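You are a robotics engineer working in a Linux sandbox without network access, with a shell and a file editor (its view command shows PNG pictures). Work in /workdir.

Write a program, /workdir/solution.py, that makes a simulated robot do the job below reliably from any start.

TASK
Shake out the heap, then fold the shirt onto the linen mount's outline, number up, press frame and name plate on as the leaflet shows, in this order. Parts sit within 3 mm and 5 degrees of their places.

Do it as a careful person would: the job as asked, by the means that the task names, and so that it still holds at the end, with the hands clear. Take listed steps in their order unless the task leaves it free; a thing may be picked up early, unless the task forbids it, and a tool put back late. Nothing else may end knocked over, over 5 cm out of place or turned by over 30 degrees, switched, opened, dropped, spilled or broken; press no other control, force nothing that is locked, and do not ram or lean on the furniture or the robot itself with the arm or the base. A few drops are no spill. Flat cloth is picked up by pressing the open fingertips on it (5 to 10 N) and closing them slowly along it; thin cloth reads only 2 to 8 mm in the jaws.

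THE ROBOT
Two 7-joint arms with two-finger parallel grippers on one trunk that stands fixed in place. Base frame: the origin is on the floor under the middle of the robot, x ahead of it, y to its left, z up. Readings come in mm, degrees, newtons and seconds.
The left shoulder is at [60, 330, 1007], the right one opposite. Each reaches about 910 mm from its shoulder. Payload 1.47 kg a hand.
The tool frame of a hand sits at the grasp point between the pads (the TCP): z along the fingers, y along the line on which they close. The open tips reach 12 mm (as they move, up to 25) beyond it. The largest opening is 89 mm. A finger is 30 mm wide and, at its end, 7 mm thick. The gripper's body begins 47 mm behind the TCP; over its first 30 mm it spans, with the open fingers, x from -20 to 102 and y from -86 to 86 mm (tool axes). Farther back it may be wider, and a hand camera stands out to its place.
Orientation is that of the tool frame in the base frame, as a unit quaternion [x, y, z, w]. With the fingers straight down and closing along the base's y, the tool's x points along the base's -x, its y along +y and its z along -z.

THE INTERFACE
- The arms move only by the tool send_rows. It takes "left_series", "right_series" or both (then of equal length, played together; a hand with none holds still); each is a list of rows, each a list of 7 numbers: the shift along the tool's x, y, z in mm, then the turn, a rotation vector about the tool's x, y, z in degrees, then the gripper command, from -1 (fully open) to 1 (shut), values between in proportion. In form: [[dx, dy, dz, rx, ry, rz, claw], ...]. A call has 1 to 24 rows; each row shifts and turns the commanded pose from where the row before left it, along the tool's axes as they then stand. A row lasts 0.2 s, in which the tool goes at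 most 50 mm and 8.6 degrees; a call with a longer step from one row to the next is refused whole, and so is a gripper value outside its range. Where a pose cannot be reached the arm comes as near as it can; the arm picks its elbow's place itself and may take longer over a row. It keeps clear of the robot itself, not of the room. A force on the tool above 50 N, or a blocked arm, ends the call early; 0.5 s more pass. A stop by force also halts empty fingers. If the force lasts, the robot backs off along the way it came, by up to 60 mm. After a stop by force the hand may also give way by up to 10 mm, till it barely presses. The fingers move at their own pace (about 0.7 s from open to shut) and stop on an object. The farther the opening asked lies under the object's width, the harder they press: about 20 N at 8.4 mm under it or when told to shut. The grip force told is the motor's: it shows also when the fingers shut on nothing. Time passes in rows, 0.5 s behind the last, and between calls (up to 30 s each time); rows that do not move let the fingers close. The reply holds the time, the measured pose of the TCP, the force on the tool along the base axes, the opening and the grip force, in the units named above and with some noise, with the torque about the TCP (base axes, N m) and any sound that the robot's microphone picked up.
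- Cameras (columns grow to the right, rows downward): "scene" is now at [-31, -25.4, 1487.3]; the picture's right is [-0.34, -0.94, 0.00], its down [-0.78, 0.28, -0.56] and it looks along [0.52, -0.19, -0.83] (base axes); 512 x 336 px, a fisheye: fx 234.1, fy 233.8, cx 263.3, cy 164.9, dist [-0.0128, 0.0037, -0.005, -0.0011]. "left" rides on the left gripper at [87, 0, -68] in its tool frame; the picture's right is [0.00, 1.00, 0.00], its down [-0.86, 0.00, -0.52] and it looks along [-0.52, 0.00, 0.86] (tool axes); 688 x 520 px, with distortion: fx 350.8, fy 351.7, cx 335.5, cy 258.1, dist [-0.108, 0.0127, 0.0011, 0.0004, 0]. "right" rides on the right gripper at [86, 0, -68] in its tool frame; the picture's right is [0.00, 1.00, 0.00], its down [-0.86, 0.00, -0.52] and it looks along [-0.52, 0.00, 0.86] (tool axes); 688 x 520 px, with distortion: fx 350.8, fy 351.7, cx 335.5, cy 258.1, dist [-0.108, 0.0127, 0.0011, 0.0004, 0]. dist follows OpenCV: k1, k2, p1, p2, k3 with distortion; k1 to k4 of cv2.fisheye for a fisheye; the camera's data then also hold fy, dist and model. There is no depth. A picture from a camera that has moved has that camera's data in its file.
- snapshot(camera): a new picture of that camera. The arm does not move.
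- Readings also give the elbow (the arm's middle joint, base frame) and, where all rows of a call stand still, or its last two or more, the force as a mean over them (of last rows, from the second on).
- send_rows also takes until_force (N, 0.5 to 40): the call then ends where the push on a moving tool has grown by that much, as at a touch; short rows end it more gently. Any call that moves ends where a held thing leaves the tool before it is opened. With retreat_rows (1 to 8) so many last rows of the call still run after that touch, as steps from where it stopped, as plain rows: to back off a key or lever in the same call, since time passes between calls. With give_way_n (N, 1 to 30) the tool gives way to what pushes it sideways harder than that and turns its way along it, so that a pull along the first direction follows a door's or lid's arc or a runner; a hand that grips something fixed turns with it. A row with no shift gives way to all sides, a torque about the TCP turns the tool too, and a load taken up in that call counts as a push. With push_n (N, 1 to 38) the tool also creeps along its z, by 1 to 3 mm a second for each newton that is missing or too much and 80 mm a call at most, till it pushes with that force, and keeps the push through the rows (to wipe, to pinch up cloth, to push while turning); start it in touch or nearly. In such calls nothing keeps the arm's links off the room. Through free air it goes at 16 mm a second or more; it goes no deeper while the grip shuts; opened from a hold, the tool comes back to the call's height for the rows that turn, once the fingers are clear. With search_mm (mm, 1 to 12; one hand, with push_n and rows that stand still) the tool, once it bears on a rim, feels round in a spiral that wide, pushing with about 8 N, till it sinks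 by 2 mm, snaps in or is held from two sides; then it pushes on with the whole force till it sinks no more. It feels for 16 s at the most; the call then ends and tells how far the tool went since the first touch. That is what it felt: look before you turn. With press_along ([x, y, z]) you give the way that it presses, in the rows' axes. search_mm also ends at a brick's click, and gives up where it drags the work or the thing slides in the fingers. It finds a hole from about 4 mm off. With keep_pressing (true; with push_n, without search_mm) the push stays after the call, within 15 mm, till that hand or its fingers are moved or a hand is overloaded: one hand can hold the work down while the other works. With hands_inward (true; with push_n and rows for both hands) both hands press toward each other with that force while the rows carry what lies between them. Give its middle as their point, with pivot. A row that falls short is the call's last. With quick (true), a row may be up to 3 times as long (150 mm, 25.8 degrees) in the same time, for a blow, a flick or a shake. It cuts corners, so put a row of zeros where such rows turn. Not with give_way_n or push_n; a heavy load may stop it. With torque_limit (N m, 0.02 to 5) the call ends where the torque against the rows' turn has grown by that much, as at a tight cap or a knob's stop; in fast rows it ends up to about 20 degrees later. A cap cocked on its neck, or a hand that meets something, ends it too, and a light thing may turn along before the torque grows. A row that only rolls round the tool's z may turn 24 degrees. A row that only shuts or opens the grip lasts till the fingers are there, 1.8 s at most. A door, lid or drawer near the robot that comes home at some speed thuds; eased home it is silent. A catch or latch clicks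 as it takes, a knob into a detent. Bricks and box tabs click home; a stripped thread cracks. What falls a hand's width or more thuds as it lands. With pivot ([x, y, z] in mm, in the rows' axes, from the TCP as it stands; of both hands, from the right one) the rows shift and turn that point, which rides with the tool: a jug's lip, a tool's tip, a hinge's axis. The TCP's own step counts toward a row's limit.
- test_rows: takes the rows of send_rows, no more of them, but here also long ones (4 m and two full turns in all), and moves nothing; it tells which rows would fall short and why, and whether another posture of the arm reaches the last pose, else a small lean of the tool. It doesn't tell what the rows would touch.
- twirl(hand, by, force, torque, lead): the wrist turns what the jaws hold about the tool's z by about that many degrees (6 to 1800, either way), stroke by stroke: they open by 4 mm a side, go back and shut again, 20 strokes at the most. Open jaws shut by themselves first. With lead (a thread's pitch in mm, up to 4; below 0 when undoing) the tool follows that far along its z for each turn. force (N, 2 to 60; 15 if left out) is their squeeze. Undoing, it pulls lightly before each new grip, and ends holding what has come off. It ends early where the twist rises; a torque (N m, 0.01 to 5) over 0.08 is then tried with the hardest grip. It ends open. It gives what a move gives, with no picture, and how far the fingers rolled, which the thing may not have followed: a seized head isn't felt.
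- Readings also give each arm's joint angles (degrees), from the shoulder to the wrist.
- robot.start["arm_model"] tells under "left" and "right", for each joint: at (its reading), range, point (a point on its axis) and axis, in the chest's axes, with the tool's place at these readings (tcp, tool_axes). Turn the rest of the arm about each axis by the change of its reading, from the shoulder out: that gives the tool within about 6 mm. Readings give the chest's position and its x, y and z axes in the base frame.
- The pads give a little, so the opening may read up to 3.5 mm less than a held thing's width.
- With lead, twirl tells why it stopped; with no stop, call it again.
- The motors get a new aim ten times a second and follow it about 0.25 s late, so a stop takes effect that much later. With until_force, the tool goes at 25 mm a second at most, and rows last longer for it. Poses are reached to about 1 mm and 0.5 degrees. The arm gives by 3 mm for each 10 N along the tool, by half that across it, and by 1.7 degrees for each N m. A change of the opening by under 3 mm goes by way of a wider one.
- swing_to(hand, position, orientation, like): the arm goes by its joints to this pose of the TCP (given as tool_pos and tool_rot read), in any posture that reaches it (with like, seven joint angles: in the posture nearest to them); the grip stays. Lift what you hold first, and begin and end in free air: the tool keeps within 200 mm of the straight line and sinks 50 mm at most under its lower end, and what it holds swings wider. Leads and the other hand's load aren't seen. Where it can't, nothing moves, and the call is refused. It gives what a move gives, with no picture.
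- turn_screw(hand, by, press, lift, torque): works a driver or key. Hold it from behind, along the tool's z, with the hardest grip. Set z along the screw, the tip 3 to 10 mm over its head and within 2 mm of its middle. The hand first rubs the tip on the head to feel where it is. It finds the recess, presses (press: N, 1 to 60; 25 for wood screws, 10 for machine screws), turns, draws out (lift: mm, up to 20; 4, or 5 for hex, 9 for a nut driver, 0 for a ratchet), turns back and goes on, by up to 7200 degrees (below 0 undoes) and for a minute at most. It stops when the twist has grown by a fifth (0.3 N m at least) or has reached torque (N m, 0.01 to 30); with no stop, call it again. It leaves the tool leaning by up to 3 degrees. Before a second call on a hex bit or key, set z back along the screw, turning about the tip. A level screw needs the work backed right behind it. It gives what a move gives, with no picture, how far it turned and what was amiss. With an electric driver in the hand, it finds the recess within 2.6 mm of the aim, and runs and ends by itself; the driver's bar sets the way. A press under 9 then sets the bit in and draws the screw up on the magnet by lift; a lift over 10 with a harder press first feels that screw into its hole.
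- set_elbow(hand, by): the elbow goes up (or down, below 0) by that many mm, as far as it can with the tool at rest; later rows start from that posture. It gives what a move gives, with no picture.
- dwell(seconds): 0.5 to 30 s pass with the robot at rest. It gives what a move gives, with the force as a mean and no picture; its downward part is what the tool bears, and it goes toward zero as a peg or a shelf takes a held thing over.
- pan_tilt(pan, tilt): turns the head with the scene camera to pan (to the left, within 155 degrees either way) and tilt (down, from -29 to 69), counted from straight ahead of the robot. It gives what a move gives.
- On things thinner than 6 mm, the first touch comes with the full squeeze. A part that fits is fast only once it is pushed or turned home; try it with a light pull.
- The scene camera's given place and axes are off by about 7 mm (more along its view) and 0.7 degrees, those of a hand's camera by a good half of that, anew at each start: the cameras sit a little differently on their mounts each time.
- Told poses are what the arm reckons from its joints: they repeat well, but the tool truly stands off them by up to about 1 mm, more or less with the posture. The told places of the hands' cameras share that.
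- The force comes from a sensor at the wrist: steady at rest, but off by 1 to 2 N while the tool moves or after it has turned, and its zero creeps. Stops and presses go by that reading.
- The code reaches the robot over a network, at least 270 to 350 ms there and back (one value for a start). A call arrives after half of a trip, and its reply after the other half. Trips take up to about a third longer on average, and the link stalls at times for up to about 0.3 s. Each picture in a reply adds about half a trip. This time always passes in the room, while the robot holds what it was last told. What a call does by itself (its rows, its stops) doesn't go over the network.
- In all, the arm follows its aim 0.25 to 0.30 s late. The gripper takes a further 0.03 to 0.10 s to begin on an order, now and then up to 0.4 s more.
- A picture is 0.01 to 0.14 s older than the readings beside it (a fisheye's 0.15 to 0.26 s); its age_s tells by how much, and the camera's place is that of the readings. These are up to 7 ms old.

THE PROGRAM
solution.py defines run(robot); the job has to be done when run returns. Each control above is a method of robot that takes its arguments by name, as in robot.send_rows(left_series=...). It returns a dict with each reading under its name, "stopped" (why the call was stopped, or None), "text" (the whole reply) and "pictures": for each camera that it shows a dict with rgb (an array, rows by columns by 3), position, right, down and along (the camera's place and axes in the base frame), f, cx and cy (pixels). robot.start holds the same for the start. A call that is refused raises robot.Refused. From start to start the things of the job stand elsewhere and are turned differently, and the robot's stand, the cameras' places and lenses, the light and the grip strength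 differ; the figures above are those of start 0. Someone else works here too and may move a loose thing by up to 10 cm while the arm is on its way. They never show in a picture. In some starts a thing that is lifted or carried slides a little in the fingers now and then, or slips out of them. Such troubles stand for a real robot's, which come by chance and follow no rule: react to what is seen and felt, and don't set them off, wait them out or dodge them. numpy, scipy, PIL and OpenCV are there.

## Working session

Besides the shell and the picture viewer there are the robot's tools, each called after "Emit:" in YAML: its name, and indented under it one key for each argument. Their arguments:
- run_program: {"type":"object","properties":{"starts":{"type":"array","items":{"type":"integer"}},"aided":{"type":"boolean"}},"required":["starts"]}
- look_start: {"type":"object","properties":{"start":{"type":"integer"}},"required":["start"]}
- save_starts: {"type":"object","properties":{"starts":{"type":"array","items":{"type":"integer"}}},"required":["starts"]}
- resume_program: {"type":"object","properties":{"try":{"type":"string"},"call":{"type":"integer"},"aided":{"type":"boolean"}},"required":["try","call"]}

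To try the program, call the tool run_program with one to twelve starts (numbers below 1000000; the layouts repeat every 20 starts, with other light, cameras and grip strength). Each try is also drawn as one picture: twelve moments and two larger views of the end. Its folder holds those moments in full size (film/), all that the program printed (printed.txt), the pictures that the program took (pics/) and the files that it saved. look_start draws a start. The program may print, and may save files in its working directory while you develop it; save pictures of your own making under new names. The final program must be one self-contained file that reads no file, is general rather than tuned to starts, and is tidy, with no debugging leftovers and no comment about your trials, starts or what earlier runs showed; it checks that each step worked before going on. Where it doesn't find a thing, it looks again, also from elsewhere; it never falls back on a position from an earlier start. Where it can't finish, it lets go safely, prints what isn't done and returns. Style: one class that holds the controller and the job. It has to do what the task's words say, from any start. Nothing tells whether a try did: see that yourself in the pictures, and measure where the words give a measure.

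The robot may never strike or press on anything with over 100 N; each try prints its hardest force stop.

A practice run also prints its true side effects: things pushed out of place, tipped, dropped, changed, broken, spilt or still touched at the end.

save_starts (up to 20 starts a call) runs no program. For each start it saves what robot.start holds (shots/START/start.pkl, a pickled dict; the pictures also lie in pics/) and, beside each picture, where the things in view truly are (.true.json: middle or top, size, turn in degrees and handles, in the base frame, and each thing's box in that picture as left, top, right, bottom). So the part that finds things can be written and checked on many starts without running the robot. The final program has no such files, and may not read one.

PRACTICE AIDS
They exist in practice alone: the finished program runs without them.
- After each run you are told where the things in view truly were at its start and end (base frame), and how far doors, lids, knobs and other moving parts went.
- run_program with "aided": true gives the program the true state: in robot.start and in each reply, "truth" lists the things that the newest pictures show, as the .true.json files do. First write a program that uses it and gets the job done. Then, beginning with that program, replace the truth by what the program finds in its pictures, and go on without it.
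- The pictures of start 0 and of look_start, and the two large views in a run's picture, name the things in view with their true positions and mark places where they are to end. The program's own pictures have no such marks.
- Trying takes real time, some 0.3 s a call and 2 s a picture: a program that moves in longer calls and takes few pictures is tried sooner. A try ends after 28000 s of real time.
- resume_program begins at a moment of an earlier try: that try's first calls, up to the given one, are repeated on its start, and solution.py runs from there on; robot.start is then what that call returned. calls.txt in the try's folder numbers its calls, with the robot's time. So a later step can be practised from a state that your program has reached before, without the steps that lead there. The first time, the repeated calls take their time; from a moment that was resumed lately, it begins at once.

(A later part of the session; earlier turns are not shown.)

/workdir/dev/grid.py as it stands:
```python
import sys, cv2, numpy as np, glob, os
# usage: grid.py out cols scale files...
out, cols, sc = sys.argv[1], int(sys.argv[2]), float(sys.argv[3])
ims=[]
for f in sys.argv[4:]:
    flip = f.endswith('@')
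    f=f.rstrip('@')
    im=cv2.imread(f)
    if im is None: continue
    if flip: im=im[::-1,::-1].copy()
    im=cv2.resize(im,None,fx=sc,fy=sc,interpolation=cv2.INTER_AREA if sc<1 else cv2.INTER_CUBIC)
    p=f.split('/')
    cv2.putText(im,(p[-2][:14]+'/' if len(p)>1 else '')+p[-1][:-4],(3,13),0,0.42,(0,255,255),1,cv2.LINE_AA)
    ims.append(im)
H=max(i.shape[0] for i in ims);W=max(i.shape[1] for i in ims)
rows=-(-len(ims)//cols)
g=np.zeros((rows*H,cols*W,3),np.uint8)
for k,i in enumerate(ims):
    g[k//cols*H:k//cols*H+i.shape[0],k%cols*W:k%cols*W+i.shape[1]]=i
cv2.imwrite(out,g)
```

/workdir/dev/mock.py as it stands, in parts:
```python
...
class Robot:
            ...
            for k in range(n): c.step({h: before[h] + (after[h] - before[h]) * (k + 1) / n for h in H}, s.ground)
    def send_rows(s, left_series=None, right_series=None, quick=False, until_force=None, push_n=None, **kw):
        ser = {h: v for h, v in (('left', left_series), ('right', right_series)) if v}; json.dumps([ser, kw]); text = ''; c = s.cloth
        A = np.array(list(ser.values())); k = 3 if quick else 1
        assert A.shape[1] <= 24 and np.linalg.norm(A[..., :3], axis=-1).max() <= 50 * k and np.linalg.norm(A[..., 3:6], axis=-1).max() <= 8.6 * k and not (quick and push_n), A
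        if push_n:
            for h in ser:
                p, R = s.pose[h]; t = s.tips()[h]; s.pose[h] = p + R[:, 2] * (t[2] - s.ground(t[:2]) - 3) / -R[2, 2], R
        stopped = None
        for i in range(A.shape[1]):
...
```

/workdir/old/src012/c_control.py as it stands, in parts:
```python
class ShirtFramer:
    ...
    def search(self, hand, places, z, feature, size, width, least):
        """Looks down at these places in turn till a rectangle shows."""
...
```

Emit:
run_program:
  starts: [0,1,2,5,6,7,9,11,13,16,19,36]
  aided: true

```text
start 0: the program ran to its end; ended at 415 s after 142 calls; force stops 0; side effects: none; picture: runs/013_start0/film.png
truly, at the start (base frame, mm): blue team shirt middle [399.0, -93.0, 770.0], its own corners (two of the hem, then the upper outer ends) [[329.0, -101.0, 742.0], [383.0, -95.0, 741.0], [435.0, -195.0, 741.0], [339.0, -18.0, 741.0]], the middle of its top edge [484.0, -119.0, 744.0], 20% lying open; glazed box frame middle [412.0, -461.0, 787.0], turned -92.0 degrees; name plate middle [238.0, -453.0, 757.0], turned -92.0 degrees; linen mount middle [380.0, 249.0, 759.0], turned -90.0 degrees; mounting pad middle [380.0, 249.0, 749.0], turned -90.0 degrees; box frame board middle [381.0, -460.0, 748.0], turned -92.0 degrees
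truly, at the end (base frame, mm): blue team shirt middle [675.0, 265.0, 771.0], its own corners (two of the hem, then the upper outer ends) [[617.0, 239.0, 746.0], [662.0, 257.0, 774.0], [707.0, 208.0, 741.0], [624.0, 263.0, 741.0]], the middle of its top edge [694.0, 260.0, 742.0], 16% lying open; glazed box frame middle [378.0, 249.0, 796.0], turned -90.0 degrees; name plate middle [241.0, 248.0, 832.0], turned -89.0 degrees; box frame board middle [390.0, -420.0, 748.0], turned -102.0 degrees; linen mount middle [378.0, 249.0, 759.0], turned -90.0 degrees; mounting pad middle [378.0, 249.0, 749.0], turned -90.0 degrees
g None
g None

start 1: the program ran to its end; ended at 276 s after 106 calls; force stops 0; side effects: none; picture: runs/013_start1/film.png
truly, at the start (base frame, mm): blue team shirt middle [399.0, -93.0, 770.0], its own corners (two of the hem, then the upper outer ends) [[329.0, -101.0, 742.0], [383.0, -95.0, 741.0], [435.0, -195.0, 741.0], [339.0, -18.0, 741.0]], the middle of its top edge [484.0, -119.0, 744.0], 20% lying open; glazed box frame middle [415.0, -471.0, 787.0], turned -90.0 degrees; name plate middle [241.0, -470.0, 757.0], turned -90.0 degrees; linen mount middle [380.0, 249.0, 759.0], turned -90.0 degrees; mounting pad middle [380.0, 249.0, 749.0], turned -90.0 degrees
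truly, at the end (base frame, mm): blue team shirt middle [676.0, 264.0, 770.0], its own corners (two of the hem, then the upper outer ends) [[626.0, 229.0, 745.0], [665.0, 259.0, 773.0], [707.0, 199.0, 741.0], [620.0, 263.0, 741.0]], the middle of its top edge [701.0, 254.0, 743.0], 16% lying open; glazed box frame middle [378.0, 248.0, 796.0], turned -89.0 degrees; name plate middle [241.0, 245.0, 832.0], turned -89.0 degrees; linen mount middle [378.0, 248.0, 759.0], turned -89.0 degrees; box frame board middle [391.0, -406.0, 748.0], turned -103.0 degrees; mounting pad middle [378.0, 248.0, 749.0], turned -90.0 degrees
g None
g None

start 2: the program ran to its end; ended at 512 s after 178 calls; force stops 0; side effects: none; picture: runs/013_start2/film.png
truly, at the start (base frame, mm): blue team shirt middle [382.0, -118.0, 770.0], its own corners (two of the hem, then the upper outer ends) [[452.0, -111.0, 742.0], [397.0, -117.0, 741.0], [345.0, -17.0, 741.0], [441.0, -194.0, 741.0]], the middle of its top edge [296.0, -92.0, 744.0], 20% lying open; glazed box frame middle [424.0, -459.0, 787.0], turned -92.0 degrees; name plate middle [250.0, -451.0, 757.0], turned -92.0 degrees; linen mount middle [380.0, 249.0, 759.0], turned -90.0 degrees; mounting pad middle [380.0, 249.0, 749.0], turned -90.0 degrees
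truly, at the end (base frame, mm): blue team shirt middle [701.0, 253.0, 771.0], its own corners (two of the hem, then the upper outer ends) [[734.0, 304.0, 741.0], [710.0, 268.0, 759.0], [652.0, 317.0, 741.0], [733.0, 260.0, 741.0]], the middle of its top edge [667.0, 232.0, 743.0], 17% lying open; glazed box frame middle [384.0, 242.0, 801.0], turned -89.0 degrees; name plate middle [251.0, 244.0, 845.0], turned -88.0 degrees; linen mount middle [384.0, 241.0, 764.0], turned -89.0 degrees; box frame board middle [395.0, -404.0, 748.0], turned -104.0 degrees; mounting pad middle [419.0, 246.0, 749.0], turned -90.0 degrees
g None
g the name plate does not click home

start 5: the program ran to its end; ended at 324 s after 106 calls; force stops 0; side effects: none; picture: runs/013_start5/film.png
truly, at the start (base frame, mm): blue team shirt middle [399.0, -193.0, 770.0], its own corners (two of the hem, then the upper outer ends) [[329.0, -201.0, 742.0], [383.0, -195.0, 741.0], [435.0, -295.0, 741.0], [339.0, -118.0, 741.0]], the middle of its top edge [484.0, -219.0, 744.0], 20% lying open; glazed box frame middle [414.0, -541.0, 787.0], turned -80.0 degrees; name plate middle [243.0, -570.0, 757.0], turned -80.0 degrees; linen mount middle [380.0, 149.0, 759.0], turned -90.0 degrees; mounting pad middle [380.0, 149.0, 749.0], turned -90.0 degrees
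truly, at the end (base frame, mm): blue team shirt middle [673.0, 164.0, 770.0], its own corners (two of the hem, then the upper outer ends) [[633.0, 121.0, 751.0], [655.0, 155.0, 771.0], [719.0, 112.0, 741.0], [625.0, 136.0, 741.0]], the middle of its top edge [697.0, 179.0, 745.0], 17% lying open; glazed box frame middle [380.0, 149.0, 796.0], turned -90.0 degrees; name plate middle [243.0, 149.0, 832.0], turned -90.0 degrees; box frame board middle [401.0, -429.0, 748.0], turned -95.0 degrees; linen mount middle [380.0, 149.0, 759.0], turned -90.0 degrees; mounting pad middle [380.0, 149.0, 749.0], turned -90.0 degrees
g None
g None

start 6: the program ran to its end; ended at 174 s after 68 calls; force stops 0; side effects: none; picture: runs/013_start6/film.png
truly, at the start (base frame, mm): blue team shirt middle [381.0, -219.0, 770.0], its own corners (two of the hem, then the upper outer ends) [[451.0, -211.0, 742.0], [397.0, -217.0, 741.0], [345.0, -117.0, 741.0], [441.0, -294.0, 741.0]], the middle of its top edge [296.0, -192.0, 744.0], 20% lying open; glazed box frame middle [406.0, -532.0, 787.0], turned -92.0 degrees; name plate middle [232.0, -525.0, 757.0], turned -92.0 degrees; linen mount middle [380.0, 149.0, 759.0], turned -90.0 degrees; mounting pad middle [380.0, 149.0, 749.0], turned -90.0 degrees
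truly, at the end (base frame, mm): blue team shirt middle [697.0, 157.0, 771.0], its own corners (two of the hem, then the upper outer ends) [[729.0, 215.0, 741.0], [704.0, 169.0, 753.0], [647.0, 224.0, 741.0], [722.0, 180.0, 741.0]], the middle of its top edge [657.0, 136.0, 742.0], 16% lying open; glazed box frame middle [380.0, 149.0, 796.0], turned -90.0 degrees; name plate middle [242.0, 149.0, 832.0], turned -90.0 degrees; box frame board middle [384.0, -487.0, 748.0], turned -102.0 degrees; linen mount middle [380.0, 149.0, 759.0], turned -90.0 degrees; mounting pad middle [380.0, 149.0, 749.0], turned -90.0 degrees
g None
g None

start 7: the program ran to its end; ended at 378 s after 125 calls; force stops 0; side effects: none; picture: runs/013_start7/film.png
truly, at the start (base frame, mm): blue team shirt middle [398.0, -193.0, 770.0], its own corners (two of the hem, then the upper outer ends) [[329.0, -201.0, 742.0], [383.0, -195.0, 741.0], [435.0, -295.0, 741.0], [339.0, -118.0, 741.0]], the middle of its top edge [484.0, -220.0, 744.0], 20% lying open; glazed box frame middle [416.0, -560.0, 787.0], turned -92.0 degrees; name plate middle [242.0, -554.0, 757.0], turned -92.0 degrees; linen mount middle [380.0, 149.0, 759.0], turned -90.0 degrees; mounting pad middle [380.0, 149.0, 749.0], turned -90.0 degrees; box frame board middle [385.0, -559.0, 748.0], turned -92.0 degrees
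truly, at the end (base frame, mm): blue team shirt middle [676.0, 159.0, 768.0], its own corners (two of the hem, then the upper outer ends) [[627.0, 116.0, 752.0], [657.0, 146.0, 772.0], [713.0, 102.0, 741.0], [632.0, 126.0, 741.0]], the middle of its top edge [697.0, 180.0, 743.0], 18% lying open; glazed box frame middle [380.0, 149.0, 796.0], turned -90.0 degrees; name plate middle [280.0, -417.0, 756.0], turned -88.0 degrees; box frame board middle [392.0, -439.0, 748.0], turned -106.0 degrees; linen mount middle [380.0, 149.0, 759.0], turned -90.0 degrees; mounting pad middle [380.0, 149.0, 749.0], turned -90.0 degrees
g None
g the fingers missed the name plate

start 9: the program ran to its end; ended at 358 s after 117 calls; force stops 0; side effects: none; picture: runs/013_start9/film.png
truly, at the start (base frame, mm): blue team shirt middle [382.0, -118.0, 770.0], its own corners (two of the hem, then the upper outer ends) [[452.0, -111.0, 742.0], [397.0, -117.0, 741.0], [345.0, -17.0, 741.0], [441.0, -194.0, 741.0]], the middle of its top edge [296.0, -92.0, 744.0], 20% lying open; glazed box frame middle [420.0, -423.0, 787.0], turned -82.0 degrees; name plate middle [248.0, -446.0, 757.0], turned -82.0 degrees; linen mount middle [380.0, 249.0, 759.0], turned -90.0 degrees; mounting pad middle [380.0, 249.0, 749.0], turned -90.0 degrees
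truly, at the end (base frame, mm): blue team shirt middle [691.0, 264.0, 773.0], its own corners (two of the hem, then the upper outer ends) [[734.0, 312.0, 741.0], [708.0, 273.0, 760.0], [645.0, 336.0, 741.0], [730.0, 286.0, 741.0]], the middle of its top edge [654.0, 252.0, 741.0], 15% lying open; glazed box frame middle [380.0, 249.0, 796.0], turned -90.0 degrees; name plate middle [243.0, 249.0, 832.0], turned -90.0 degrees; linen mount middle [380.0, 249.0, 759.0], turned -90.0 degrees; box frame board middle [401.0, -339.0, 748.0], turned -96.0 degrees; mounting pad middle [380.0, 249.0, 749.0], turned -90.0 degrees
g None
g None

start 11: the program ran to its end; ended at 202 s after 81 calls; force stops 0; side effects: none; picture: runs/013_start11/film.png
truly, at the start (base frame, mm): blue team shirt middle [382.0, -118.0, 770.0], its own corners (two of the hem, then the upper outer ends) [[452.0, -111.0, 742.0], [397.0, -117.0, 741.0], [345.0, -17.0, 741.0], [441.0, -194.0, 741.0]], the middle of its top edge [296.0, -92.0, 744.0], 20% lying open; glazed box frame middle [407.0, -440.0, 787.0], turned -97.0 degrees; name plate middle [234.0, -419.0, 757.0], turned -97.0 degrees; linen mount middle [380.0, 249.0, 759.0], turned -90.0 degrees; mounting pad middle [380.0, 249.0, 749.0], turned -90.0 degrees
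truly, at the end (base frame, mm): blue team shirt middle [695.0, 257.0, 773.0], its own corners (two of the hem, then the upper outer ends) [[736.0, 310.0, 741.0], [713.0, 266.0, 747.0], [649.0, 338.0, 741.0], [714.0, 190.0, 741.0]], the middle of its top edge [655.0, 275.0, 742.0], 15% lying open; glazed box frame middle [379.0, 249.0, 796.0], turned -90.0 degrees; name plate middle [242.0, 249.0, 832.0], turned -89.0 degrees; linen mount middle [379.0, 249.0, 759.0], turned -90.0 degrees; box frame board middle [388.0, -338.0, 748.0], turned -108.0 degrees; mounting pad middle [379.0, 250.0, 749.0], turned -90.0 degrees
g None
g None

start 13: the program ran to its end; ended at 183 s after 72 calls; force stops 0; side effects: none; picture: runs/013_start13/film.png
truly, at the start (base frame, mm): blue team shirt middle [399.0, -193.0, 770.0], its own corners (two of the hem, then the upper outer ends) [[329.0, -201.0, 742.0], [383.0, -195.0, 741.0], [435.0, -295.0, 741.0], [339.0, -118.0, 741.0]], the middle of its top edge [484.0, -219.0, 744.0], 20% lying open; glazed box frame middle [414.0, -506.0, 787.0], turned -85.0 degrees; name plate middle [240.0, -520.0, 757.0], turned -85.0 degrees; box frame board middle [383.0, -508.0, 748.0], turned -85.0 degrees; linen mount middle [380.0, 149.0, 759.0], turned -90.0 degrees; mounting pad middle [380.0, 149.0, 749.0], turned -90.0 degrees
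truly, at the end (base frame, mm): blue team shirt middle [676.0, 160.0, 768.0], its own corners (two of the hem, then the upper outer ends) [[627.0, 117.0, 751.0], [658.0, 151.0, 779.0], [714.0, 106.0, 741.0], [625.0, 134.0, 741.0]], the middle of its top edge [693.0, 174.0, 745.0], 18% lying open; glazed box frame middle [380.0, 149.0, 796.0], turned -90.0 degrees; name plate middle [242.0, 150.0, 832.0], turned -90.0 degrees; box frame board middle [395.0, -404.0, 748.0], turned -100.0 degrees; linen mount middle [380.0, 149.0, 759.0], turned -90.0 degrees; mounting pad middle [380.0, 149.0, 749.0], turned -90.0 degrees
g None
g None

start 16: the program ran to its end; ended at 335 s after 109 calls; force stops 0; side effects: none; picture: runs/013_start16/film.png
truly, at the start (base frame, mm): blue team shirt middle [381.0, -18.0, 770.0], its own corners (two of the hem, then the upper outer ends) [[451.0, -11.0, 742.0], [397.0, -17.0, 741.0], [345.0, 83.0, 741.0], [441.0, -94.0, 741.0]], the middle of its top edge [296.0, 8.0, 744.0], 20% lying open; glazed box frame middle [421.0, -324.0, 787.0], turned -97.0 degrees; name plate middle [248.0, -303.0, 757.0], turned -97.0 degrees; box frame board middle [390.0, -321.0, 748.0], turned -97.0 degrees; linen mount middle [380.0, 349.0, 759.0], turned -90.0 degrees; mounting pad middle [380.0, 349.0, 749.0], turned -90.0 degrees; shirt leaflet middle [889.0, -31.0, 873.0], turned -91.0 degrees
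truly, at the end (base frame, mm): blue team shirt middle [698.0, 358.0, 770.0], its own corners (two of the hem, then the upper outer ends) [[737.0, 408.0, 741.0], [707.0, 369.0, 756.0], [648.0, 431.0, 741.0], [732.0, 373.0, 741.0]], the middle of its top edge [656.0, 330.0, 745.0], 16% lying open; glazed box frame middle [379.0, 349.0, 796.0], turned -90.0 degrees; name plate middle [248.0, -303.0, 757.0], turned -97.0 degrees; linen mount middle [379.0, 349.0, 759.0], turned -90.0 degrees; box frame board middle [390.0, -321.0, 748.0], turned -97.0 degrees; mounting pad middle [380.0, 349.0, 749.0], turned -90.0 degrees
g stopped in row 16 (right hand): the arm was blocked; the commanded pose is now the measured one

start 19: the program ran to its end; ended at 192 s after 74 calls; force stops 0; side effects: none; picture: runs/013_start19/film.png
truly, at the start (base frame, mm): blue team shirt middle [382.0, -218.0, 770.0], its own corners (two of the hem, then the upper outer ends) [[452.0, -211.0, 742.0], [397.0, -217.0, 741.0], [345.0, -117.0, 741.0], [441.0, -294.0, 741.0]], the middle of its top edge [296.0, -192.0, 744.0], 20% lying open; glazed box frame middle [407.0, -532.0, 787.0], turned -96.0 degrees; name plate middle [234.0, -513.0, 757.0], turned -96.0 degrees; linen mount middle [380.0, 149.0, 759.0], turned -90.0 degrees; mounting pad middle [380.0, 149.0, 749.0], turned -90.0 degrees
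truly, at the end (base frame, mm): blue team shirt middle [698.0, 157.0, 771.0], its own corners (two of the hem, then the upper outer ends) [[732.0, 207.0, 741.0], [703.0, 165.0, 756.0], [643.0, 231.0, 741.0], [719.0, 160.0, 741.0]], the middle of its top edge [662.0, 147.0, 741.0], 16% lying open; glazed box frame middle [380.0, 149.0, 796.0], turned -90.0 degrees; name plate middle [243.0, 149.0, 832.0], turned -90.0 degrees; box frame board middle [383.0, -456.0, 748.0], turned -107.0 degrees; linen mount middle [380.0, 149.0, 759.0], turned -90.0 degrees; mounting pad middle [380.0, 149.0, 749.0], turned -90.0 degrees
g None
g None

start 36: the program ran to its end; ended at 181 s after 72 calls; force stops 0; side effects: none; picture: runs/013_start36/film.png
truly, at the start (base frame, mm): blue team shirt middle [381.0, -18.0, 770.0], its own corners (two of the hem, then the upper outer ends) [[451.0, -11.0, 742.0], [397.0, -17.0, 741.0], [345.0, 83.0, 741.0], [441.0, -94.0, 741.0]], the middle of its top edge [296.0, 8.0, 744.0], 20% lying open; glazed box frame middle [421.0, -324.0, 787.0], turned -97.0 degrees; name plate middle [248.0, -303.0, 757.0], turned -97.0 degrees; box frame board middle [390.0, -321.0, 748.0], turned -97.0 degrees; linen mount middle [380.0, 349.0, 759.0], turned -90.0 degrees; mounting pad middle [380.0, 349.0, 749.0], turned -90.0 degrees
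truly, at the end (base frame, mm): blue team shirt middle [699.0, 357.0, 770.0], its own corners (two of the hem, then the upper outer ends) [[740.0, 408.0, 741.0], [710.0, 366.0, 754.0], [661.0, 445.0, 741.0], [723.0, 375.0, 741.0]], the middle of its top edge [658.0, 346.0, 744.0], 16% lying open; glazed box frame middle [383.0, 350.0, 796.0], turned -90.0 degrees; name plate middle [246.0, 349.0, 832.0], turned -90.0 degrees; linen mount middle [383.0, 350.0, 759.0], turned -90.0 degrees; mounting pad middle [383.0, 350.0, 749.0], turned -90.0 degrees; box frame board middle [390.0, -279.0, 748.0], turned -106.0 degrees
g None
g None
```

```bash
cd /workdir; grep -c "AIR FAIL" runs/013_start*/log.txt | tr '\n' ' '; for s in 0 1 2 5 6 7 9 11 13 16 19 36; do echo "== $s"; grep -E "^ *! |TEXT" runs/013_start$s/log.txt | grep -v "as much as was asked; the commanded pose now lies on the row's line, as far along as the tool got$" | sed 's/  */ /g; s/; the commanded pose is now the measured one//' | cut -c1-200 | uniq -c | head -24; done
```

```text
runs/013_start0/log.txt:0 runs/013_start1/log.txt:0 runs/013_start11/log.txt:0 runs/013_start13/log.txt:0 runs/013_start16/log.txt:0 runs/013_start19/log.txt:0 runs/013_start2/log.txt:0 runs/013_start36/log.txt:0 runs/013_start5/log.txt:0 runs/013_start6/log.txt:0 runs/013_start7/log.txt:0 runs/013_start9/log.txt:0 == 0
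      1  TEXT right hand out of reach, approached as far as the arm can: row 10 (row 10: the arm is stretched; short by 5.0 mm and 0.0 degrees)
      1  TEXT right hand out of reach, approached as far as the arm can: row 21 (row 21: joint 1 at its end (1 is at the shoulder); short by 23.0 mm and 0.0 degrees)
      1  TEXT right hand out of reach, approached as far as the arm can: row 1 (row 1: joint 1 at its end (1 is at the shoulder); short by 18.0 mm and 2.0 degrees)
      1  ! seat_frame: a place was out of reach
      1  ! fit_frame: a place was out of reach
      1  TEXT right hand out of reach, approached as far as the arm can: row 4 (row 4: joint 1 at its end (1 is at the shoulder); short by 30.0 mm and 2.0 degrees)
      1  TEXT right hand out of reach, approached as far as the arm can: row 5 (row 5: joint 1 at its end (1 is at the shoulder); short by 17.0 mm and 0.0 degrees)
      1  TEXT right hand out of reach, approached as far as the arm can: row 1 (row 1: joint 1 at its end (1 is at the shoulder); short by 22.0 mm and 0.0 degrees)
      1  ! seat_plate: a place was out of reach
      1  ! fit_plate: a place was out of reach
      1  TEXT the left tool went since the first touch: [-2.5, -0.9, -1.5] | stopped in row 3 (left hand): it sank and bears again, or is held from two sides
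== 1
      1  TEXT stopped in row 12 (right hand): the held thing left the tool
      1  ! fit_frame: stopped in row 12 (right hand): the held thing left the tool
      1  ! grip_rails: the frame is not where it was seen
      1  ! fit_frame: the frame is not where it was seen
      1  TEXT heard: snap
      1  TEXT right hand out of reach, approached as far as the arm can: row 6 (row 6: joint 1 at its end (1 is at the shoulder); short by 13.0 mm and 0.0 degrees)
      1  TEXT right hand out of reach, approached as far as the arm can: row 1 (row 1: joint 1 at its end (1 is at the shoulder); short by 17.0 mm and 1.0 degrees)
      1  ! seat_plate: a place was out of reach
      1  ! fit_plate: a place was out of reach
      1  TEXT left hand out of reach, approached as far as the arm can: row 3 (row 3: joint 4 at its end (1 is at the shoulder); short by 0.0 mm and 0.0 degrees) | the left tool went since the first touch: [-
== 2
      1  TEXT stopped in row 19 (right hand): the held thing left the tool
      1  ! fit_frame: stopped in row 19 (right hand): the held thing left the tool
      1  TEXT heard: snap
      1  TEXT right hand out of reach, approached as far as the arm can: row 5 (row 5: joint 1 at its end (1 is at the shoulder); short by 14.0 mm and 0.0 degrees)
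      1  TEXT right hand out of reach, approached as far as the arm can: row 1 (row 1: joint 1 at its end (1 is at the shoulder); short by 18.0 mm and 1.0 degrees)
      1  ! seat_plate: a place was out of reach
      1  ! fit_plate: a place was out of reach
      1  TEXT stopped in row 6 (left hand): the held thing left the tool
      1  ! seat_plate: stopped in row 6 (left hand): the held thing left the tool
      1  ! fit_plate: stopped in row 6 (left hand): the held thing left the tool
      1  TEXT the left tool went since the first touch: [-4.5, 3.2, -2.5]
      1  ! fit_plate: the name plate does not click home
      1  TEXT the left tool went since the first touch: [2.7, -4.9, -1.1]
      1  ! fit_plate: the name plate does not click home
== 5
      1  TEXT right hand out of reach, approached as far as the arm can: row 10 (row 10: the arm is stretched; short by 10.0 mm and 0.0 degrees)
      1  TEXT right hand out of reach, approached as far as the arm can: row 12 (row 12: the arm is stretched; short by 11.0 mm and 2.0 degrees)
      1  TEXT the right tool went since the first touch: [-4.4, -1.6, -5.5] | heard: snap | stopped in row 3 (right hand): it sank and bears again, or is held from two sides
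== 6
      1  TEXT the right tool went since the first touch: [-0.7, -2.9, -5.4] | heard: snap | stopped in row 3 (right hand): it sank and bears again, or is held from two sides
== 7
      1  TEXT right hand out of reach, approached as far as the arm can: row 10 (row 10: the arm is stretched; short by 14.0 mm and 0.0 degrees)
      1  TEXT right hand out of reach, approached as far as the arm can: row 12 (row 12: the arm is stretched; short by 16.0 mm and 3.0 degrees)
      1  TEXT stopped in row 11 (right hand): the held thing left the tool
      1  ! fit_plate: stopped in row 11 (right hand): the held thing left the tool
      1  ! pick_plate: the fingers missed the name plate
      1  ! fit_plate: the fingers missed the name plate
      1  ! pick_plate: the fingers missed the name plate
      1  ! fit_plate: the fingers missed the name plate
      1  ! pick_plate: the fingers missed the name plate
      1  ! fit_plate: the fingers missed the name plate
== 9
      1  TEXT heard: snap
      1  TEXT right hand out of reach, approached as far as the arm can: row 5 (row 5: joint 1 at its end (1 is at the shoulder); short by 18.0 mm and 0.0 degrees)
      1  TEXT right hand out of reach, approached as far as the arm can: row 1 (row 1: joint 1 at its end (1 is at the shoulder); short by 23.0 mm and 0.0 degrees)
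      1  ! seat_plate: a place was out of reach
      1  ! fit_plate: a place was out of reach
      1  TEXT the left tool went since the first touch: [0.7, -1.4, -0.9] | stopped in row 3 (left hand): it sank and bears again, or is held from two sides
== 11
      1  TEXT right hand out of reach, approached as far as the arm can: row 4 (row 4: joint 1 at its end (1 is at the shoulder); short by 13.0 mm and 0.0 degrees)
      1  TEXT right hand out of reach, approached as far as the arm can: row 1 (row 1: joint 1 at its end (1 is at the shoulder); short by 19.0 mm and 0.0 degrees)
      1  ! seat_plate: a place was out of reach
      1  ! fit_plate: a place was out of reach
      1  TEXT right hand out of reach, approached as far as the arm can: row 4 (row 4: joint 1 at its end (1 is at the shoulder); short by 6.0 mm and 0.0 degrees)
      1  TEXT the left tool went since the first touch: [-0.2, -0.7, -0.9] | stopped in row 3 (left hand): it sank and bears again, or is held from two sides
== 13
      1  TEXT heard: snap
      1  TEXT the right tool went since the first touch: [-2.7, 0.8, -7.9] | heard: snap | stopped in row 3 (right hand): it sank and bears again, or is held from two sides
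== 16
      1  TEXT the right forearm leant on something, up to 29 N | stops so far: 1 | stopped in row 8 (right hand): the arm was blocked (forearm on something outside)
      1  ! locate: stopped in row 8 (right hand): the arm was blocked (forearm on something outside)
      1  ! find_frame: stopped in row 8 (right hand): the arm was blocked (forearm on something outside)
      1  ! fit_frame: stopped in row 8 (right hand): the arm was blocked (forearm on something outside)
      1  TEXT the right forearm leant on something, up to 16 N | stops so far: 1
      1  TEXT the right forearm leant on something, up to 18 N | stops so far: 1
      1  TEXT the right forearm leant on something, up to 34 N | stops so far: 2 | stopped in row 8 (right hand): the arm was blocked (forearm on something outside)
      1  ! locate: stopped in row 8 (right hand): the arm was blocked (forearm on something outside)
      1  ! find_frame: stopped in row 8 (right hand): the arm was blocked (forearm on something outside)
      1  ! fit_frame: stopped in row 8 (right hand): the arm was blocked (forearm on something outside)
     12  TEXT stops so far: 2
      1  ! grip_rails: the fingers missed the frame's rail
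      1  ! fit_frame: the fingers missed the frame's rail
     10  TEXT stops so far: 2
      1  TEXT heard: snap | stops so far: 2
      1  TEXT the right forearm leant on something, up to 35 N | stops so far: 3 | stopped in row 16 (right hand): the arm was blocked
      1  ! locate: stopped in row 16 (right hand): the arm was blocked
      1  ! find_frame: stopped in row 16 (right hand): the arm was blocked
      1  ! fit_frame: stopped in row 16 (right hand): the arm was blocked
      1  TEXT the right forearm leant on something, up to 9 N | stops so far: 3
      2  TEXT stops so far: 3
== 19
      1  TEXT the right tool went since the first touch: [5.8, -1.2, -5.6] | stopped in row 3 (right hand): it sank and bears again, or is held from two sides
      1  TEXT the right tool went since the first touch: [-3.9, -1.8, -5.8] | heard: pop | stopped in row 3 (right hand): it sank and bears again, or is held from two sides
      1  TEXT heard: snap
== 36
      1  TEXT heard: snap
      1  TEXT the left tool went since the first touch: [-1.3, 2.3, -5.8] | heard: snap | stopped in row 3 (left hand): it sank and bears again, or is held from two sides
```

```bash
cd /workdir; cat > dev/lg.py <<'E'
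"""usage: lg.py run start from-regex [n] : compact log"""
import sys,re
L=open(f'/workdir/runs/{sys.argv[1]}_start{sys.argv[2]}/log.txt').read().split('\n')
i=next(k for k,l in enumerate(L) if re.search(sys.argv[3],l))
out=[]
for l in L[i:]:
    l=re.sub(r' +',' ',l); l=re.sub(r'\.0\b','',l); l=l.replace(', ',',')
    l=l.replace('; the commanded pose is now the measured one','').replace("the force on the tool changed by as much as was asked; the commanded pose now lies on the row's line,as far along as the tool got",'TOUCH')
    l=re.sub(r" \{'top_z.*",'',l); l=re.sub(r' real=\d+','',l).replace('send_rows ','').replace('{quick:True}','q').replace(' {} ',' ')
    if 'pic ' in l: l=' '.join(l.split()[:2])
    if re.match(r' [lr] \[',l): out[-1]+=' |'+l
    else: out.append(l)
print('\n'.join(out[:int(sys.argv[4]) if len(sys.argv)>4 else 60]))
E
python3 dev/lg.py 013 2 "> fit_frame" 110 | grep -v "true linen" | cut -c1-290
```

```text
 > fit_frame() 
 > find_frame() 
 > locate((frame,(291,251),<lambda>,16,0.1),83,([422.2,-459.1,-2.3],(400,-450.8),(400,-625.8),(400,-275.8),(400,-100.8),(400,74.2),(400,249.2))) 
 #64 8 q t=209.8 | l [400,353,1120] h90 l0 r0 e[-0.1,-0.4,0] F[0.2,-0.1,-0.2] g88.9/0 q[-10,-26,5,116,2,89,84] el[-18,312,1294] | r [362,-460,1131] h0 l-18 r0 e[1.3,-0.4,-0.4] F[-1.9,1.3,1.9] g88.9/0 q[2,-45,-19,130,-9,76,-13] el[-110,-355,1250]
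pic p065_find_frame_r
 true glazed box frame [424,-459,787] -2 0 [751,823]
 true name plate [250,-451,757] -2 0 [751,763]
 true box frame board [392,-457,748] -2 0 [740,757]
 < locate = ([421.9,-459,-2.4],83.4)
 > draw_frame() 
 > grip_rails({right:(0,116.5)}) 
 #66 6 q t=213.3 | l [400,353,1120] h90 l0 r0 e[-0.3,-0.2,-0.1] F[0.6,-0.1,-0.3] g88.9/0 q[-10,-26,5,116,2,89,84] el[-19,311,1293] | r [427,-344,859] h-2 l0 r0 e[0.3,-1.2,0.1] F[-1.8,1.5,2.1] g44.7/0 q[8,-10,-10,147,-3,43,2] el[61,-339,1305]
 #67 12 {until_force:3} t=216.2 | r [427,-344,835] h-2 l0 r0 e[0.2,-1.4,11.9] F[-0.1,-0.3,0.7] g44.7/0 q[8,-6,-10,148,-2,38,2] el[79,-337,1304]
 TEXT stopped in row 10 (right hand): TOUCH
 #68 1 t=217.2 | r [427,-342,835] h-2 l0 r0 e[0.5,0.5,-0.5] F[0.1,-0.2,0.2] g44.7/0 q[8,-6,-10,148,-2,38,2] el[79,-337,1304]
 #69 6 t=219.7 | r [427,-342,836] h-2 l0 r0 e[0.1,0.1,1.1] F[-1,-0.3,4] g17.9/22 q[8,-7,-10,148,-2,38,2] el[78,-337,1304]
 < grip_rails = {right:835.3}
 #70 24 t=225.3 | r [440,-23,841] h-2 l0 r0 e[-0.4,0.1,-0.5] F[0.6,0.2,-2.9] g17.9/22 q[28,13,11,123,-3,44,43] el[159,-265,1280]
 #71 2 t=226.6 | r [440,6,841] h-2 l0 r0 e[-0.8,0.3,-0.6] F[-0.3,-0.4,-3.3] g17.9/22 q[30,17,11,118,-4,46,47] el[170,-253,1273]
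 #72 9 {until_force:5} t=228.8 | r [440,5,829] h-2 l0 r0 e[-0.9,-0.8,12.3] F[0,0.6,-1.4] g17.9/22 q[31,18,11,118,-5,44,47] el[175,-250,1270]
 TEXT stopped in row 7 (right hand): TOUCH
 > open_up({right:(0,116.5)}) 
 > find_frame() 
 > locate((frame,(291,251),<lambda>,16,0.1),72,([436.3,-110.8,-2.4],(400,-100.8),(400,-275.8),(400,74.2),(400,-450.8),(400,249.2),(400,-625.8))) 
 #73 16 q t=233.1 | l [373,-111,1120] h0 l-18 r0 e[-1.7,-0.1,-0.5] F[0.6,-0.1,0] g88.9/0 q[19,7,46,90,-22,78,67] el[115,271,1294] | r [398,-448,1117] h-90 l0 r0 e[-2,-1.3,-2.7] F[0.6,-0.4,-0.4] g88.9/0 q[-1,-23,-14,114,-5,88,76] el[-9,-342,1296]
pic p074_find_frame_l
 true glazed box frame [438,-112,776] -2 0 [740,812]
 true name plate [250,-451,757] -2 0 [751,763]
 true box frame board [392,-457,748] -2 0 [740,757]
 < locate = ([438.3,-112.3,-2],73.5)
 > grip_rails({left:[-60,116.5],right:[60,-116.5]}) 
 #75 9 q t=237.4 | l [382,6,849] h-2 l0 r0 e[-0.1,-0.2,0.2] F[0.3,-0.3,0.2] g45.2/0 q[10,9,35,129,-7,44,48] el[141,285,1290] | r [496,-231,850] h-2 l0 r0 e[1.4,-0.3,0.6] F[0.1,-0.2,0.4] g45.2/0 q[20,6,-7,132,1,43,14] el[137,-309,1294]
 #76 12 {until_force:3} t=240.4 | l [382,5,824] h-2 l0 r0 e[0,-0.9,10.6] F[0.1,0.7,0.8] g45.2/0 q[11,12,34,130,-11,40,51] el[158,280,1284]
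 TEXT stopped in row 10 (left hand): TOUCH
 #77 1 t=241.4 | l [382,7,824] h-2 l0 r0 e[0.1,0.6,-0.5] F[-0.1,0.3,0] g45.2/0 q[11,12,34,130,-10,40,51] el[157,281,1284]
 #78 12 {until_force:3} t=244.4 | r [496,-231,824] h-2 l0 r0 e[1.6,-0.5,10.5] F[-0.2,-0.1,0.9] g45.2/0 q[19,9,-6,133,2,39,14] el[152,-304,1289]
 TEXT stopped in row 11 (right hand): TOUCH
 #79 1 t=245.5 | r [494,-231,824] h-2 l0 r0 e[-0.7,-0,-0.3] F[0,0.2,0.3] g45.2/0 q[19,8,-6,133,2,38,14] el[150,-305,1289]
 #80 6 t=247.9 | l [383,7,825] h-2 l0 r0 e[0.5,0.8,1.2] F[-1.1,3.1,4.3] g17.9/22 q[11,12,34,130,-11,41,51] el[157,281,1284] | r [495,-231,826] h-2 l0 r0 e[1.1,-0.3,1.5] F[1.8,-1.7,2.6] g17.9/22 q[19,8,-6,133,1,39,14] el[151,-304,1289]
 < grip_rails = {left:824.1,right:824}
 #81 21 t=252.5 | l [334,270,904] h0 l0 r0 e[14.5,-95.5,-4] F[-0.7,1,-3.1] g20/22 q[1,-34,11,158,7,57,6] el[-64,322,1278] | r [450,41,910] h0 l0 r0 e[9.6,-91.9,1.5] F[-1.6,2.1,-0.1] g0/18 q[36,16,8,106,-2,58,44] el[162,-247,1274]
 TEXT stopped in row 19 (right hand): the held thing left the tool
 ! fit_frame: stopped in row 19 (right hand): the held thing left the tool
 > set_down() 
 #82 22 {until_force:5} t=254.8 | l [335,270,878] h-0 l0 r-0 e[0.9,-0.4,103.7] F[0,-0.2,-2.8] g19.2/20 q[1,-31,12,160,8,51,6] el[-48,322,1284]
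 TEXT stopped in row 6 (left hand): TOUCH
 > open_up((left,right)) 
 #83 6 t=257.5 | l [334,269,970] h-0 l0 r-0 e[-0.8,-0.1,0.2] F[0,0,-0.1] g44.7/0 q[1,-39,9,150,7,70,6] el[-84,324,1267] | r [453,36,971] h0 l0 r-0 e[2.3,-4.7,0.8] F[-0.1,0.2,0.3] g44.7/0 q[35,13,8,101,-2,67,44] el[150,-257,1281]
 > park() 
 #84 6 q t=260.4 | l [399,354,1121] h90 l0 r0 e[-0.6,0.5,0.6] F[-0.1,0.2,-0.2] g88.9/0 q[-26,-27,16,116,7,90,78] el[-13,278,1291] | r [399,-449,1120] h-90 l0 r0 e[-1.4,-2.4,0.5] F[0.3,-0.2,-0.6] g88.4/0 q[4,-24,-18,114,-7,89,78] el[-10,-350,1296]
 > fit_frame() 
 > find_frame() 
 > locate((frame,(291,251),<lambda>,16,0.1),73.5,([438.3,-112.3,-2],(400,-100.8),(400,-275.8),(400,74.2),(400,-450.8),(400,249.2),(400,-625.8))) 
 #85 8 q t=263.7 | l [374,-112,1123] h0 l-18 r0 e[-2.5,0.4,1.3] F[-0.1,-0.2,-0.1] g88.9/0 q[5,10,63,88,-26,80,70] el[132,277,1291] | r [398,-450,1121] h-90 l0 r0 e[-1.5,-3.7,0.7] F[0.3,0,-0.7] g88.4/0 q[4,-24,-18,114,-7,89,78] el[-10,-350,1296]
pic p086_find_frame_l
 true glazed box frame [394,165,801] 0 3 [756,846]
 true name plate [250,-451,757] -2 0 [751,763]
 true box frame board [392,-457,748] -2 0 [740,757]
 #87 3 t=266.9 | l [338,-100,1123] h0 l-18 r0 e[-0.1,0.3,0.8] F[0,0.2,0] g88.9/0 q[0,0,64,95,-16,78,67] el[83,283,1300] | r [400,-447,1120] h-90 l0 r0 e[-0.3,-0.3,0] F[0.4,-0.1,-0.7] g88.4/0 q[4,-24,-17,114,-7,89,78] el[-10,-350,1296]
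pic p088_find_frame_l
 true glazed box frame [394,165,801] 0 3 [756,846]
 true name plate [250,-451,757] -2 0 [751,763]
 true box frame board [392,-457,748] -2 0 [740,757]
 #89 8 q t=271.1 | l [400,354,1119] h90 l0 r0 e[-0.2,0.8,-0.8] F[0,-0.1,-0.1] g88.9/0 q[-27,-27,17,116,8,90,78] el[-11,277,1291] | r [338,-275,1122] h0 l-18 r0 e[0.1,0.4,-0.3] F[-0.2,0,0] g88.4/0 q[31,-52,-9,136,-15,80,25] el[-108,-440,1227]
pic p090_find_frame_r
 true glazed box frame [394,165,801] 0 3 [756,846]
 true name plate [250,-451,757] -2 0 [751,763]
 true box frame board [392,-457,748] -2 0 [740,757]
 #91 8 q t=275.4 | l [338,73,1122] h0 l-18 r0 e[-0.3,-0.8,-0] F[0.1,-0.2,0] g88.9/0 q[6,-36,31,123,8,74,33] el[-78,317,1270] | r [399,-447,1120] h-90 l0 r0 e[-0.8,-0.8,-0.3] F[0.5,-0.1,-0.6] g88.4/0 q[2,-23,-17,114,-6,89,78] el[-9,-348,1296]
pic p092_find_frame_l
 true glazed box frame [394,165,801] 0 3 [756,846]
 true name plate [250,-451,757] -2 0 [751,763]
 true box frame board [392,-457,748] -2 0 [740,757]
 #93 8 q t=279.5 | l [399,354,1120] h90 l0 r0 e[-1.1,0.7,-0.1] F[0.2,0.2,-0.2] g88.9/0 q[-26,-27,16,116,7,90,78] el[-13,278,1291] | r [338,-451,1121] h0 l-18 r0 e[0.2,0.2,-0.5] F[0.1,0.4,0] g88.4/0 q[22,-58,-27,134,-24,82,2] el[-137,-436,1204]
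pic p094_find_frame_r
 true glazed box frame [394,165,801] 0 3 [756,846]
 true name plate [250,-451,757] -2 0 [751,763]
 true box frame board [392,-457,748] -2 0 [740,757]
 #95 8 q t=283.7 | l [338,248,1123] h0 l-18 r0 e[-0.6,-0.8,0.7] F[0.2,-0.1,-0.3] g88.9/0 q[4,-51,9,136,4,77,11] el[-137,336,1230] | r [400,-446,1120] h-90 l0 r0 e[0.4,0.9,0.3] F[0.6,-0.2,-0.6] g88.4/0 q[3,-23,-16,113,-6,89,78] el[-7,-348,1296]
pic p096_find_frame_l
 true glazed box frame [394,165,801] 0 3 [756,846]
 true name plate [250,-451,757] -2 0 [751,763]
 true box frame board [392,-457,748] -2 0 [740,757]
 #97 3 q t=287 | l [332,164,1122] h0 l-18 r0 e[0.4,0,-0.2] F[0.1,0.3,-0.1] g88.9/0 q[6,-47,20,132,8,76,21] el[-121,330,1243] | r [400,-447,1120] h-90 l0 r0 e[-0.2,-0.5,-0.3] F[0.6,-0.1,-0.5] g88.4/0 q[3,-23,-16,113,-6,89,78] el[-8,-348,1296]
pic p098_find_frame_l
 true glazed box frame [394,165,801] 0 3 [756,846]
 true name plate [250,-451,757] -2 0 [751,763]
 true box frame board [392,-457,748] -2 0 [740,757]
 < locate = ([393.8,164.6,-0.2],97.3)
 > grip_rails({left:[-60,116.5],right:[60,-116.5]}) 
 #99 9 q t=291.4 | l [334,283,872] h-0 l0 r0 e[0.2,1.6,-0.3] F[0.2,0,-0.3] g45.2/0 q[2,-32,8,162,5,49,5] el[-50,327,1284] | r [455,49,874] h-0 l0 r0 e[1.9,1.2,1.6] F[0.2,0.5,0.3] g45.2/0 q[34,20,11,107,-5,53,48] el[179,-237,1264]
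 #100 12 {until_force:3} t=293.9 | l [335,282,854] h-0 l0 r0 e[0.5,0.8,17.6] F[0.4,-0.1,0.4] g45.2/0 q[2,-29,8,164,6,45,6] el[-36,326,1289]
 TEXT stopped in row 8 (left hand): TOUCH
 #101 1 t=295 | l [335,281,854] h-0 l0 r0 e[0.5,-0.2,-0.8] F[-0.1,0.1,0.1] g45.2/0 q[2,-28,9,163,6,45,6] el[-34,326,1289]
 #102 12 {until_force:3} t=298.3 | r [456,49,843] h-0 l0 r0 e[2.1,0.6,6.6] F[0.3,0.3,0.7] g45.2/0 q[34,23,10,108,-5,49,48] el[189,-231,1256]
 TEXT stopped in row 12 (right hand): TOUCH
 #103 1 t=299.5 | r [453,49,844] h-0 l0 r0 e[-0.3,0.7,-0.3] F[0.1,0.2,0.6] g45.2/0 q[34,23,10,108,-6,49,48] el[188,-230,1257]
 #104 6 t=302.1 | l [334,282,857] h-0 l0 r0 e[0,0.4,1.7] F[0,-0.2,3.3] g18.5/21 q[2,-29,8,164,6,46,6] el[-38,326,1288] | r [454,47,845] h-0 l0 r0 e[-0,-1,0.8] F[2.5,-0.4,2.2] g17.9/22 q[34,23,10,109,-5,49,48] el[187,-232,1258]
 < grip_rails = {left:854.9,right:843.9}
 #105 9 t=304.8 | l [319,366,905] h0 l0 r0 e[-1.1,1,-2.9] F[-1,2.2,-2] g17.9/20 q[-5,-40,-3,162,-2,58,-6] el[-87,319,1266] | r [441,133,906] h0 l0 r0 e[0.5,0,-2.1] F[0.7,-1.9,-2.9] g17.9/22 q[41,29,12,89,-7,64,54] el[194,-200,1239]
 > seat_frame({left:[-60,116.5],right:[60,-116.5]},{left:846,right:846}) 
 #106 4 t=306.5 | l [319,366,864] h0 l0 r0 e[-0.5,0.2,-1.7] F[-1.6,3.5,-2.1] g17.9/21 q[-5,-35,-3,166,-2,49,-6] el[-64,321,1278] | r [442,132,865] h0 l0 r0 e[1,-0.6,-1.1] F[1.7,-3.6,-2.5] g17.9/21 q[41,31,12,92,-8,58,55] el[201,-194,1231]
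 #107 11 {until_force:6} t=309.6 | l [319,366,847] h0 l0 r0 e[-0.5,0.8,3.3] F[-1.7,2.7,-1.4] g17.9/21 q[-6,-32,-3,167,-2,44,-6] el[-50,322,1283] | r [441,133,848] h0 l0 r0 e[0.5,0,4.1] F[-0.2,-3.8,-0.6] g17.9/21 q[41,32,12,93,-8,55,55] el[204,-191,1227]
 TEXT stopped in row 11 (left hand): TOUCH
```

```bash
cd /workdir; python3 dev/grid.py /tmp/a.png 4 0.5 $(ls runs/013_start2/p*_find_frame_?.png) $(ls runs/013_start2/p*_see_plate_?.png | head -3) $(ls runs/013_start7/p*_{see_plate,find_plate}_?.png | sort | head -5)
```

```text
(no output)
```

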